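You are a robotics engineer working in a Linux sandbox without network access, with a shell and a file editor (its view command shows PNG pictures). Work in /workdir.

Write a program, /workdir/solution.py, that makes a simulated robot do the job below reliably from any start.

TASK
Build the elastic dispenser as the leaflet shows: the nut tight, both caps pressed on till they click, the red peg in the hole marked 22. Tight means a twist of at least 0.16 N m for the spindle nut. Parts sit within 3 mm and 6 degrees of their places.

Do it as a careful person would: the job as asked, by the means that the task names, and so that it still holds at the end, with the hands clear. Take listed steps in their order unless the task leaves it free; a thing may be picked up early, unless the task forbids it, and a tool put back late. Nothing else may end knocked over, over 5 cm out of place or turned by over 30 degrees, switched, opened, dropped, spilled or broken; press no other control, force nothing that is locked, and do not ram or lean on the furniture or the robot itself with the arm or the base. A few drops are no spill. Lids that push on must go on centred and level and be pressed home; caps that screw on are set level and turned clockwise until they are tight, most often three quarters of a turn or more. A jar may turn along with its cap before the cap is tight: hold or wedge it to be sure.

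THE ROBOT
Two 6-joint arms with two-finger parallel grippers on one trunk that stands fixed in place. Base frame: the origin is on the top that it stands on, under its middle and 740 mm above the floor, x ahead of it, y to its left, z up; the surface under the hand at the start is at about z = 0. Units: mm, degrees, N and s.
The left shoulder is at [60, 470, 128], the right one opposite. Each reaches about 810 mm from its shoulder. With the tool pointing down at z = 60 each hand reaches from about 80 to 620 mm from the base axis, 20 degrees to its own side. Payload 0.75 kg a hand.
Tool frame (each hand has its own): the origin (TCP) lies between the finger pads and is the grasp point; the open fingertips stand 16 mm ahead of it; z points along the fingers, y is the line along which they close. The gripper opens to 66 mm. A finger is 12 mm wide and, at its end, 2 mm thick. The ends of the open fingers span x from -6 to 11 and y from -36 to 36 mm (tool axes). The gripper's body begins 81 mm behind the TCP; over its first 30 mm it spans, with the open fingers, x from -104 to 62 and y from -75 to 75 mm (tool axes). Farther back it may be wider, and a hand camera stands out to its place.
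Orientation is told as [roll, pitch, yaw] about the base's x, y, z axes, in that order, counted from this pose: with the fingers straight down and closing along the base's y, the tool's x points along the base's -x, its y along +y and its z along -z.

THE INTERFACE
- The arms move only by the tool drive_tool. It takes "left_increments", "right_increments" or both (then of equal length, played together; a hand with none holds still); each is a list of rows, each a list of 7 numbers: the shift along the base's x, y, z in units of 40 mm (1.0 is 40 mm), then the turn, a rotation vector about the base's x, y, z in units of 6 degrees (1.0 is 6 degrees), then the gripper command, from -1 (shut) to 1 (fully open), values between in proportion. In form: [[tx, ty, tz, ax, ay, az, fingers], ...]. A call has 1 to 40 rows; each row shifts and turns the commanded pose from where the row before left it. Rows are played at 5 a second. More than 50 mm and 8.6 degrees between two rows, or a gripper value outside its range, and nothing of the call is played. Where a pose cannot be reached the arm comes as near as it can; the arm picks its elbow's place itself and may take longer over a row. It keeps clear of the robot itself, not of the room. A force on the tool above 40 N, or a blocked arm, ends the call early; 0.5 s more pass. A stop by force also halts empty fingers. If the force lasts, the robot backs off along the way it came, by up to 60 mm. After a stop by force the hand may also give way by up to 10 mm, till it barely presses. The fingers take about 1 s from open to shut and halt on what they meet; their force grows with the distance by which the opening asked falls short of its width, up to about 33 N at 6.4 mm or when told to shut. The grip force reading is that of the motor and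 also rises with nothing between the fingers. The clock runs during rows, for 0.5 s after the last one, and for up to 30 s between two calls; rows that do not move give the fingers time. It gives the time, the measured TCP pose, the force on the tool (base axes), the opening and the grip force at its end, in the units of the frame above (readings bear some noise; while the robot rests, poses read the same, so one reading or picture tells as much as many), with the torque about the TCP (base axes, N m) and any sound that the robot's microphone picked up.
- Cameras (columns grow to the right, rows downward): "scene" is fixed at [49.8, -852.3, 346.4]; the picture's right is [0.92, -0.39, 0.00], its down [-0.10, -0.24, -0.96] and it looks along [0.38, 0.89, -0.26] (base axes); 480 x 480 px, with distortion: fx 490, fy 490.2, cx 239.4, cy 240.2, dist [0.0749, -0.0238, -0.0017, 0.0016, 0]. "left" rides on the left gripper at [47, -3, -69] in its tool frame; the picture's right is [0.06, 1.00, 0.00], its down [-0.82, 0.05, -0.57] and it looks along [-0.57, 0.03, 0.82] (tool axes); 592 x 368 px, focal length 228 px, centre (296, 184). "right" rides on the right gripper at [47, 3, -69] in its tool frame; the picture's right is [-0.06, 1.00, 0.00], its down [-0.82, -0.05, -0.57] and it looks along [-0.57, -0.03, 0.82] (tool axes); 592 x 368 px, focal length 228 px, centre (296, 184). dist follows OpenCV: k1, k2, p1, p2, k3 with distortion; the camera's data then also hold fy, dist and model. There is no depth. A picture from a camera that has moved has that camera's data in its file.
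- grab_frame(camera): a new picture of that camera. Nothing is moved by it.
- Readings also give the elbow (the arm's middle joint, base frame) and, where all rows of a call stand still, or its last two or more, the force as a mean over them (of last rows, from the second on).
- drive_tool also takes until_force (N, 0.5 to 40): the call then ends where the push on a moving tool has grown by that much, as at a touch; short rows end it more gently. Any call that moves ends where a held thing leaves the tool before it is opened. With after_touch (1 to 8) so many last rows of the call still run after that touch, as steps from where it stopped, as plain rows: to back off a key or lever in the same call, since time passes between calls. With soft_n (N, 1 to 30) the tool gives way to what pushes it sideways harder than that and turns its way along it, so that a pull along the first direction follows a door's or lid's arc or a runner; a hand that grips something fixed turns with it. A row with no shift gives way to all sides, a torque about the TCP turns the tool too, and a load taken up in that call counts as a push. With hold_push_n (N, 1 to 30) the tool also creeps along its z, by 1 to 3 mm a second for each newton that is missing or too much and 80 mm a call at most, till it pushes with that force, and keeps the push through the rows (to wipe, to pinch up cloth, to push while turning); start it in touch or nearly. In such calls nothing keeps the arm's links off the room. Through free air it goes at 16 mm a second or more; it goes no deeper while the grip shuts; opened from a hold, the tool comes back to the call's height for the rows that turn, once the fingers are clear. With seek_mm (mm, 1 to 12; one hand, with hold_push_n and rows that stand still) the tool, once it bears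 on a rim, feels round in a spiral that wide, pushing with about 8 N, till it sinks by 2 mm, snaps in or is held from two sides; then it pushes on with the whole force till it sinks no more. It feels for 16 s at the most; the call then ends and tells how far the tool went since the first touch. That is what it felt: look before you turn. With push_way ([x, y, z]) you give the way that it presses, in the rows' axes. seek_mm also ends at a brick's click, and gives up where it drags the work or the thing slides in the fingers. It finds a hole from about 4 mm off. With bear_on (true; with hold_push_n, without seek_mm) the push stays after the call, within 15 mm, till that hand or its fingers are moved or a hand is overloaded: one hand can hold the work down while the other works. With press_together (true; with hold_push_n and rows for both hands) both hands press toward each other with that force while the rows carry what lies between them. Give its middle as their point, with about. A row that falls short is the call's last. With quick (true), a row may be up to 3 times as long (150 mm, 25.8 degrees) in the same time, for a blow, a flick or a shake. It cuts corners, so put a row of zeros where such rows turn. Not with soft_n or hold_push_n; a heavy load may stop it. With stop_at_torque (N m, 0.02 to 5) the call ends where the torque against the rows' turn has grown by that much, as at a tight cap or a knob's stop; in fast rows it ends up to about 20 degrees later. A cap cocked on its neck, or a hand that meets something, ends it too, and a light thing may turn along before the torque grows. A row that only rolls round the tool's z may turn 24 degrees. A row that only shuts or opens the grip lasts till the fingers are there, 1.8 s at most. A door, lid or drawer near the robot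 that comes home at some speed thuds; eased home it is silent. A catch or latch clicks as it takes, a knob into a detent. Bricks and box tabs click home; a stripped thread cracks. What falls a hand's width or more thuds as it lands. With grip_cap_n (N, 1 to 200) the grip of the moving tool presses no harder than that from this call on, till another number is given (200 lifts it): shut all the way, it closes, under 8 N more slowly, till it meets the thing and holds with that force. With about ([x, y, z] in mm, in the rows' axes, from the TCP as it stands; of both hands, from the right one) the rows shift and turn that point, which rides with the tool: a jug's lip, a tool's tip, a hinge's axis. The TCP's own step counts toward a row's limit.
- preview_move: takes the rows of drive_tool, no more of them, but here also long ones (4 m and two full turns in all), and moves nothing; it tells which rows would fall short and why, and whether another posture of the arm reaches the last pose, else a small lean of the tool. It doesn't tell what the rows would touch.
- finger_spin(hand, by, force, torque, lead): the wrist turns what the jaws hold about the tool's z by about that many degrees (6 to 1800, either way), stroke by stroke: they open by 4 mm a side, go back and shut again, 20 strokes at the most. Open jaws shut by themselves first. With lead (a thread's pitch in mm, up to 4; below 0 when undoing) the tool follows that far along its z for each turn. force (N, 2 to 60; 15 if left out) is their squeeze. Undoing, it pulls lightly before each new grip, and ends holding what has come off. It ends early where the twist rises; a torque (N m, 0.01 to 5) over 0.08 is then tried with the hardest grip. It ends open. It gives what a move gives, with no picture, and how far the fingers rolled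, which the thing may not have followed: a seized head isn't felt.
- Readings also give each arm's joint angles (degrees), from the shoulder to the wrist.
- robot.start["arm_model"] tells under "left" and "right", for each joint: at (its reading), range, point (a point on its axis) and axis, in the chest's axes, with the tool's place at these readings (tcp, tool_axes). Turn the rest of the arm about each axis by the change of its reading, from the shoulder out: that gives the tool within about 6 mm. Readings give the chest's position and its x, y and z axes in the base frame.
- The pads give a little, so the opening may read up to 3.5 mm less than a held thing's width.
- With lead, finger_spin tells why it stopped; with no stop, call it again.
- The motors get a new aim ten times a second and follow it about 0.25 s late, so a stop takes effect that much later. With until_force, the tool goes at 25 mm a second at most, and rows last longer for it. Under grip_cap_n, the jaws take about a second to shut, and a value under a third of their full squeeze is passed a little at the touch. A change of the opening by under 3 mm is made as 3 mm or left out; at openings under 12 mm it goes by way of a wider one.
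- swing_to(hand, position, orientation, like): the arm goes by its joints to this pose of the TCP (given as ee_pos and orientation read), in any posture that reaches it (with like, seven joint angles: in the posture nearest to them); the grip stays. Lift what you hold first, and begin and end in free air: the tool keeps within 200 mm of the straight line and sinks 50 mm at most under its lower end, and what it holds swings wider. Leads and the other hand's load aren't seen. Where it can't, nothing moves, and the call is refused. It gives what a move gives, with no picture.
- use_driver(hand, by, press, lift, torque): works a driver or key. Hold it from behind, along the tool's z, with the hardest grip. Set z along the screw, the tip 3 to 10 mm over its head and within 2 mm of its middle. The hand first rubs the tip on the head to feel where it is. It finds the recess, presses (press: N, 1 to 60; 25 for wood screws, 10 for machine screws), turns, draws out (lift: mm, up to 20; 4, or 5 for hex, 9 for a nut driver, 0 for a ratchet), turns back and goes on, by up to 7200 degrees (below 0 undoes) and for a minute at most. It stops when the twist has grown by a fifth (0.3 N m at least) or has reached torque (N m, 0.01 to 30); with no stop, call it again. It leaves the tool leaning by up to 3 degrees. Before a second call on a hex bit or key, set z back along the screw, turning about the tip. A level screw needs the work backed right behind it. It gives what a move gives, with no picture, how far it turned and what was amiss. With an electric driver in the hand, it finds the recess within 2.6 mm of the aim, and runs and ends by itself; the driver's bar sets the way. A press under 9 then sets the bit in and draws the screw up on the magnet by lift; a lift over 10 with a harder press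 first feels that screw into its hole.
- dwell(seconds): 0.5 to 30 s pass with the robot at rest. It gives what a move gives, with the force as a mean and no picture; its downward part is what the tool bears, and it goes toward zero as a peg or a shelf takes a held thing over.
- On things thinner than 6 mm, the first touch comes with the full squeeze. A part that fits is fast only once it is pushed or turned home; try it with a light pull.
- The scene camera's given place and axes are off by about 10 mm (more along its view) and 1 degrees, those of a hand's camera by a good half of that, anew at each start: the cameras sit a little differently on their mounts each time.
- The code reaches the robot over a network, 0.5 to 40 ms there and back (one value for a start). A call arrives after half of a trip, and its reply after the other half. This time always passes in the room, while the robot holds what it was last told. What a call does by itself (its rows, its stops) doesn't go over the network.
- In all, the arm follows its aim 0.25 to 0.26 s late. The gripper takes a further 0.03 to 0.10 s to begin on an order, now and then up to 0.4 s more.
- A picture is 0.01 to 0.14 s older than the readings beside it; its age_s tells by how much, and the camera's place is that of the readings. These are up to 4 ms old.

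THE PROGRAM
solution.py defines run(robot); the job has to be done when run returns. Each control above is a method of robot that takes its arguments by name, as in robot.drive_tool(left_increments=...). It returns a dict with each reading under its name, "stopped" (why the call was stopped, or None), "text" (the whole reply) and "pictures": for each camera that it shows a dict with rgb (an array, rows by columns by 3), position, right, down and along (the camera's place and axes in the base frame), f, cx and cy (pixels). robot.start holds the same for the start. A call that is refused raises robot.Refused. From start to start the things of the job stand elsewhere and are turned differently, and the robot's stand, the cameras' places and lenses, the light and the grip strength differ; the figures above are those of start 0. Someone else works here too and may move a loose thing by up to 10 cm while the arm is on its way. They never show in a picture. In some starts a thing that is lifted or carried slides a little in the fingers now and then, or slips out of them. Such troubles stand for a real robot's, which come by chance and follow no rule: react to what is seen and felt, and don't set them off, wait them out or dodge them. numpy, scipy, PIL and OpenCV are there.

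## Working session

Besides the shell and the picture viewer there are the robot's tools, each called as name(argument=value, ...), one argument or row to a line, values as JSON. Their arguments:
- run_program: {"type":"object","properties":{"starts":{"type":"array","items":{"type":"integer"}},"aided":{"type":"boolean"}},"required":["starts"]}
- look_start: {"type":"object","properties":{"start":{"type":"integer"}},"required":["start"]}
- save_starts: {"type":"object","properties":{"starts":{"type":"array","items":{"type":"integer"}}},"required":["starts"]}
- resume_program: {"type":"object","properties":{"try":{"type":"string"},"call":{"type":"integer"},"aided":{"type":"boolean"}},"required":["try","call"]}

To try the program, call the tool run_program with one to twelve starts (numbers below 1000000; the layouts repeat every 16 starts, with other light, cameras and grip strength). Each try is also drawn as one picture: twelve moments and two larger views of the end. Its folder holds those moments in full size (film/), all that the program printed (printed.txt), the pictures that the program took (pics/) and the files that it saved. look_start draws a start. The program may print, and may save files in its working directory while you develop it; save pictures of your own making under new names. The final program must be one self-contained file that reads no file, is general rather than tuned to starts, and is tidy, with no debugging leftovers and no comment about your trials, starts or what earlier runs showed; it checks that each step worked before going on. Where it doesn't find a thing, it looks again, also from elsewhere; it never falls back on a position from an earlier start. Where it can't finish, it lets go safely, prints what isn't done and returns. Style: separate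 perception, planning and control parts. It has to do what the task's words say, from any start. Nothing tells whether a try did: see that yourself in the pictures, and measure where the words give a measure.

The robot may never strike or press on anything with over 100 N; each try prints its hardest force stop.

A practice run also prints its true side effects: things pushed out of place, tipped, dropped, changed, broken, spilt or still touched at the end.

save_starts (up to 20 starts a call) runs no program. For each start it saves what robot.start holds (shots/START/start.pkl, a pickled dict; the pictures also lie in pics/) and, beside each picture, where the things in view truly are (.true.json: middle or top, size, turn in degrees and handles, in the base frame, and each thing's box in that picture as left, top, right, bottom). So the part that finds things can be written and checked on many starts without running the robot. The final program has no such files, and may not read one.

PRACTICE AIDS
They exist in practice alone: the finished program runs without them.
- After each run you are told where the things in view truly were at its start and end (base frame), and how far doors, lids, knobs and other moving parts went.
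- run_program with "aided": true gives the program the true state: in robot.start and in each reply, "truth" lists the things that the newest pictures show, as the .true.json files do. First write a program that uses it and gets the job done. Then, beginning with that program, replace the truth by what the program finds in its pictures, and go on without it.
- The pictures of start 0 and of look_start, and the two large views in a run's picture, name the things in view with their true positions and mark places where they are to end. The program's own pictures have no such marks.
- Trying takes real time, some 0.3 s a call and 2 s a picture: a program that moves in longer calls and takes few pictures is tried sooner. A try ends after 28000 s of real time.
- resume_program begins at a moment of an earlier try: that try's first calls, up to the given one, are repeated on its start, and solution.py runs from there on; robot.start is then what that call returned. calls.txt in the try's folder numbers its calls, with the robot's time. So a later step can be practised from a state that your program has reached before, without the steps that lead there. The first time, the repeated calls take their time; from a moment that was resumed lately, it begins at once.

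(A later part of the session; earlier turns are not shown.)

View /workdir/tmp/m.png

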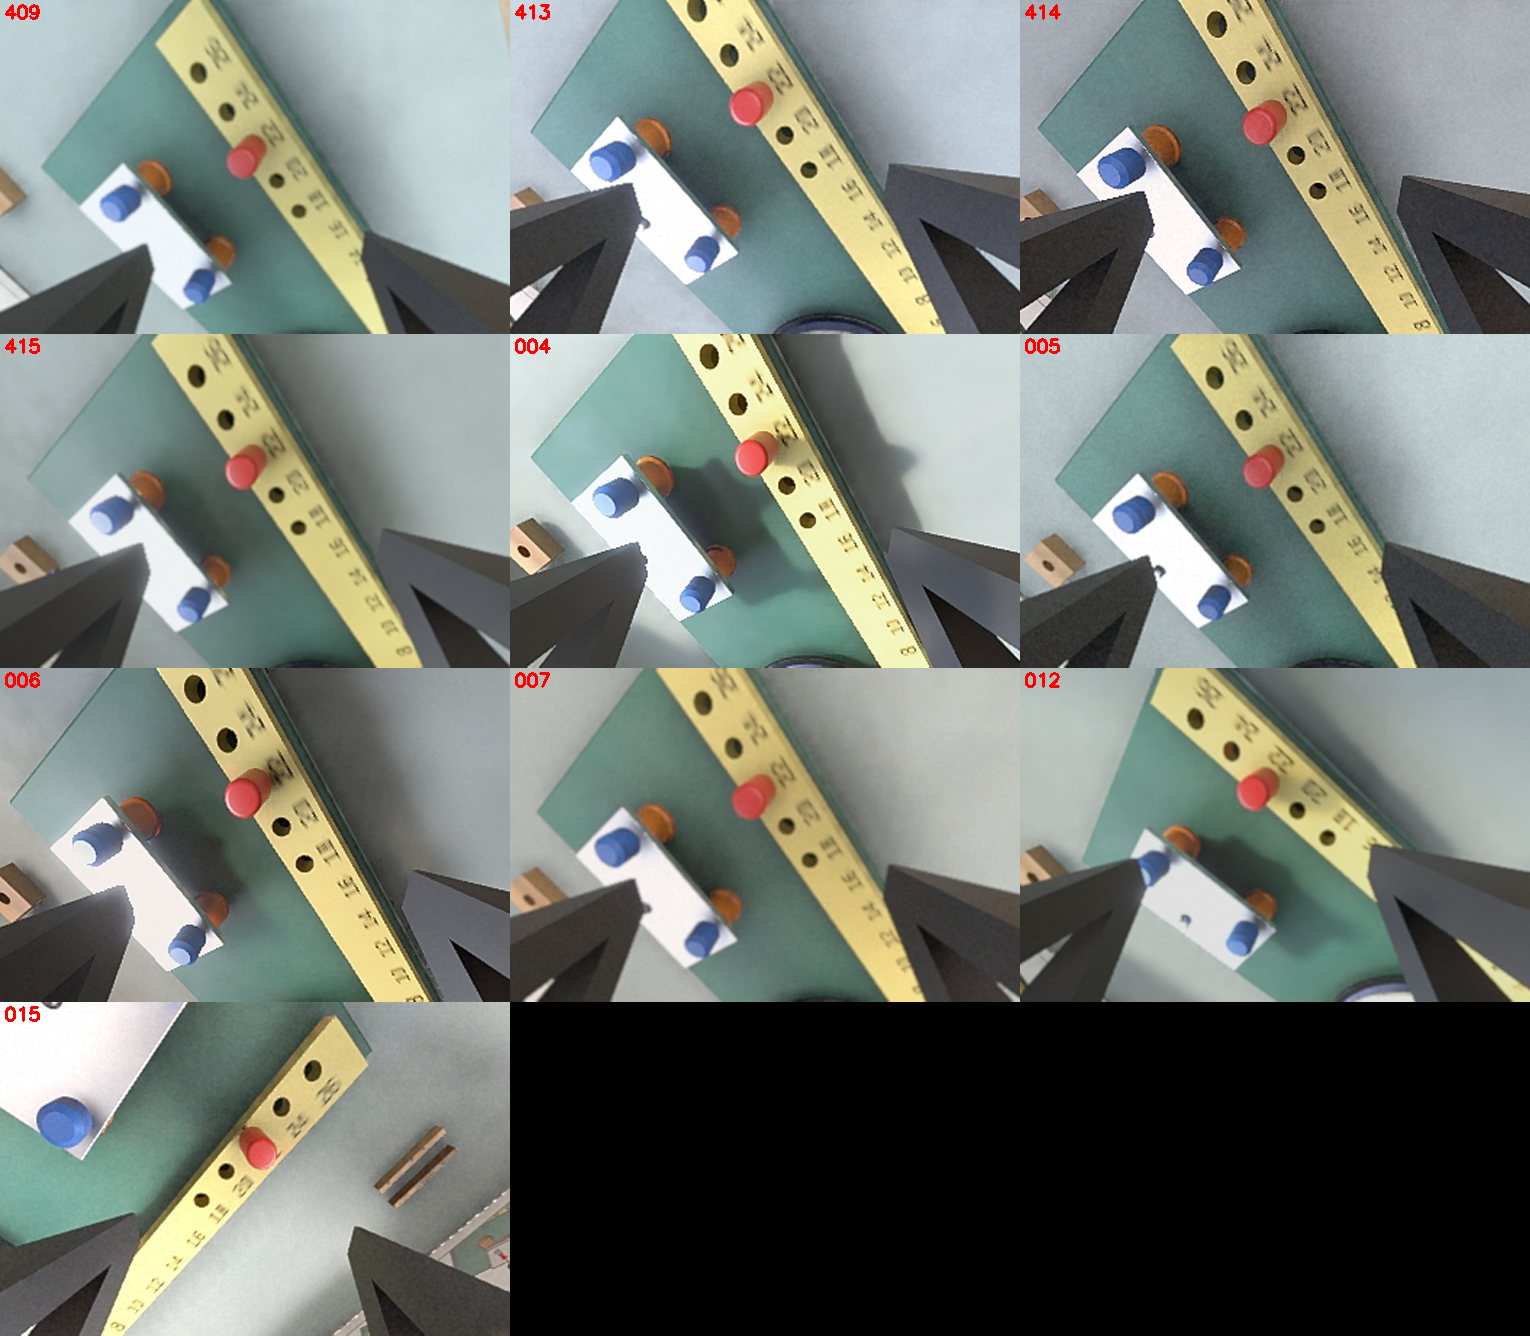

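View /workdir/tmp/m2.png

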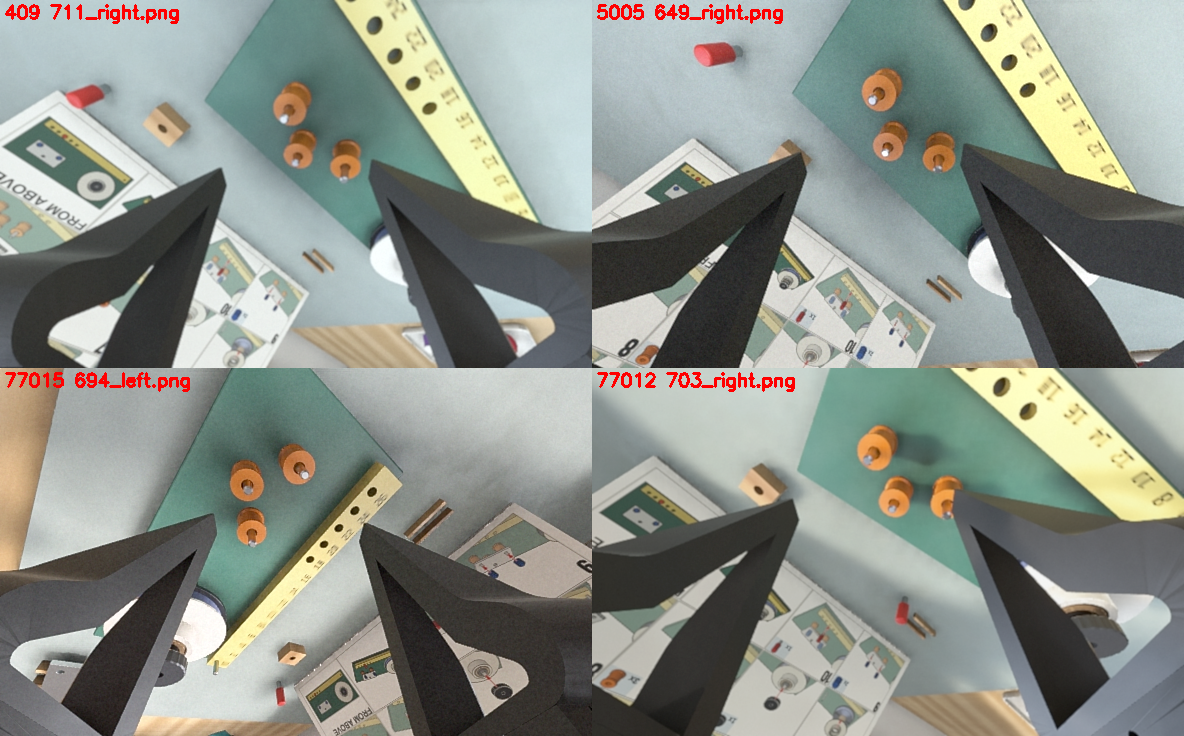

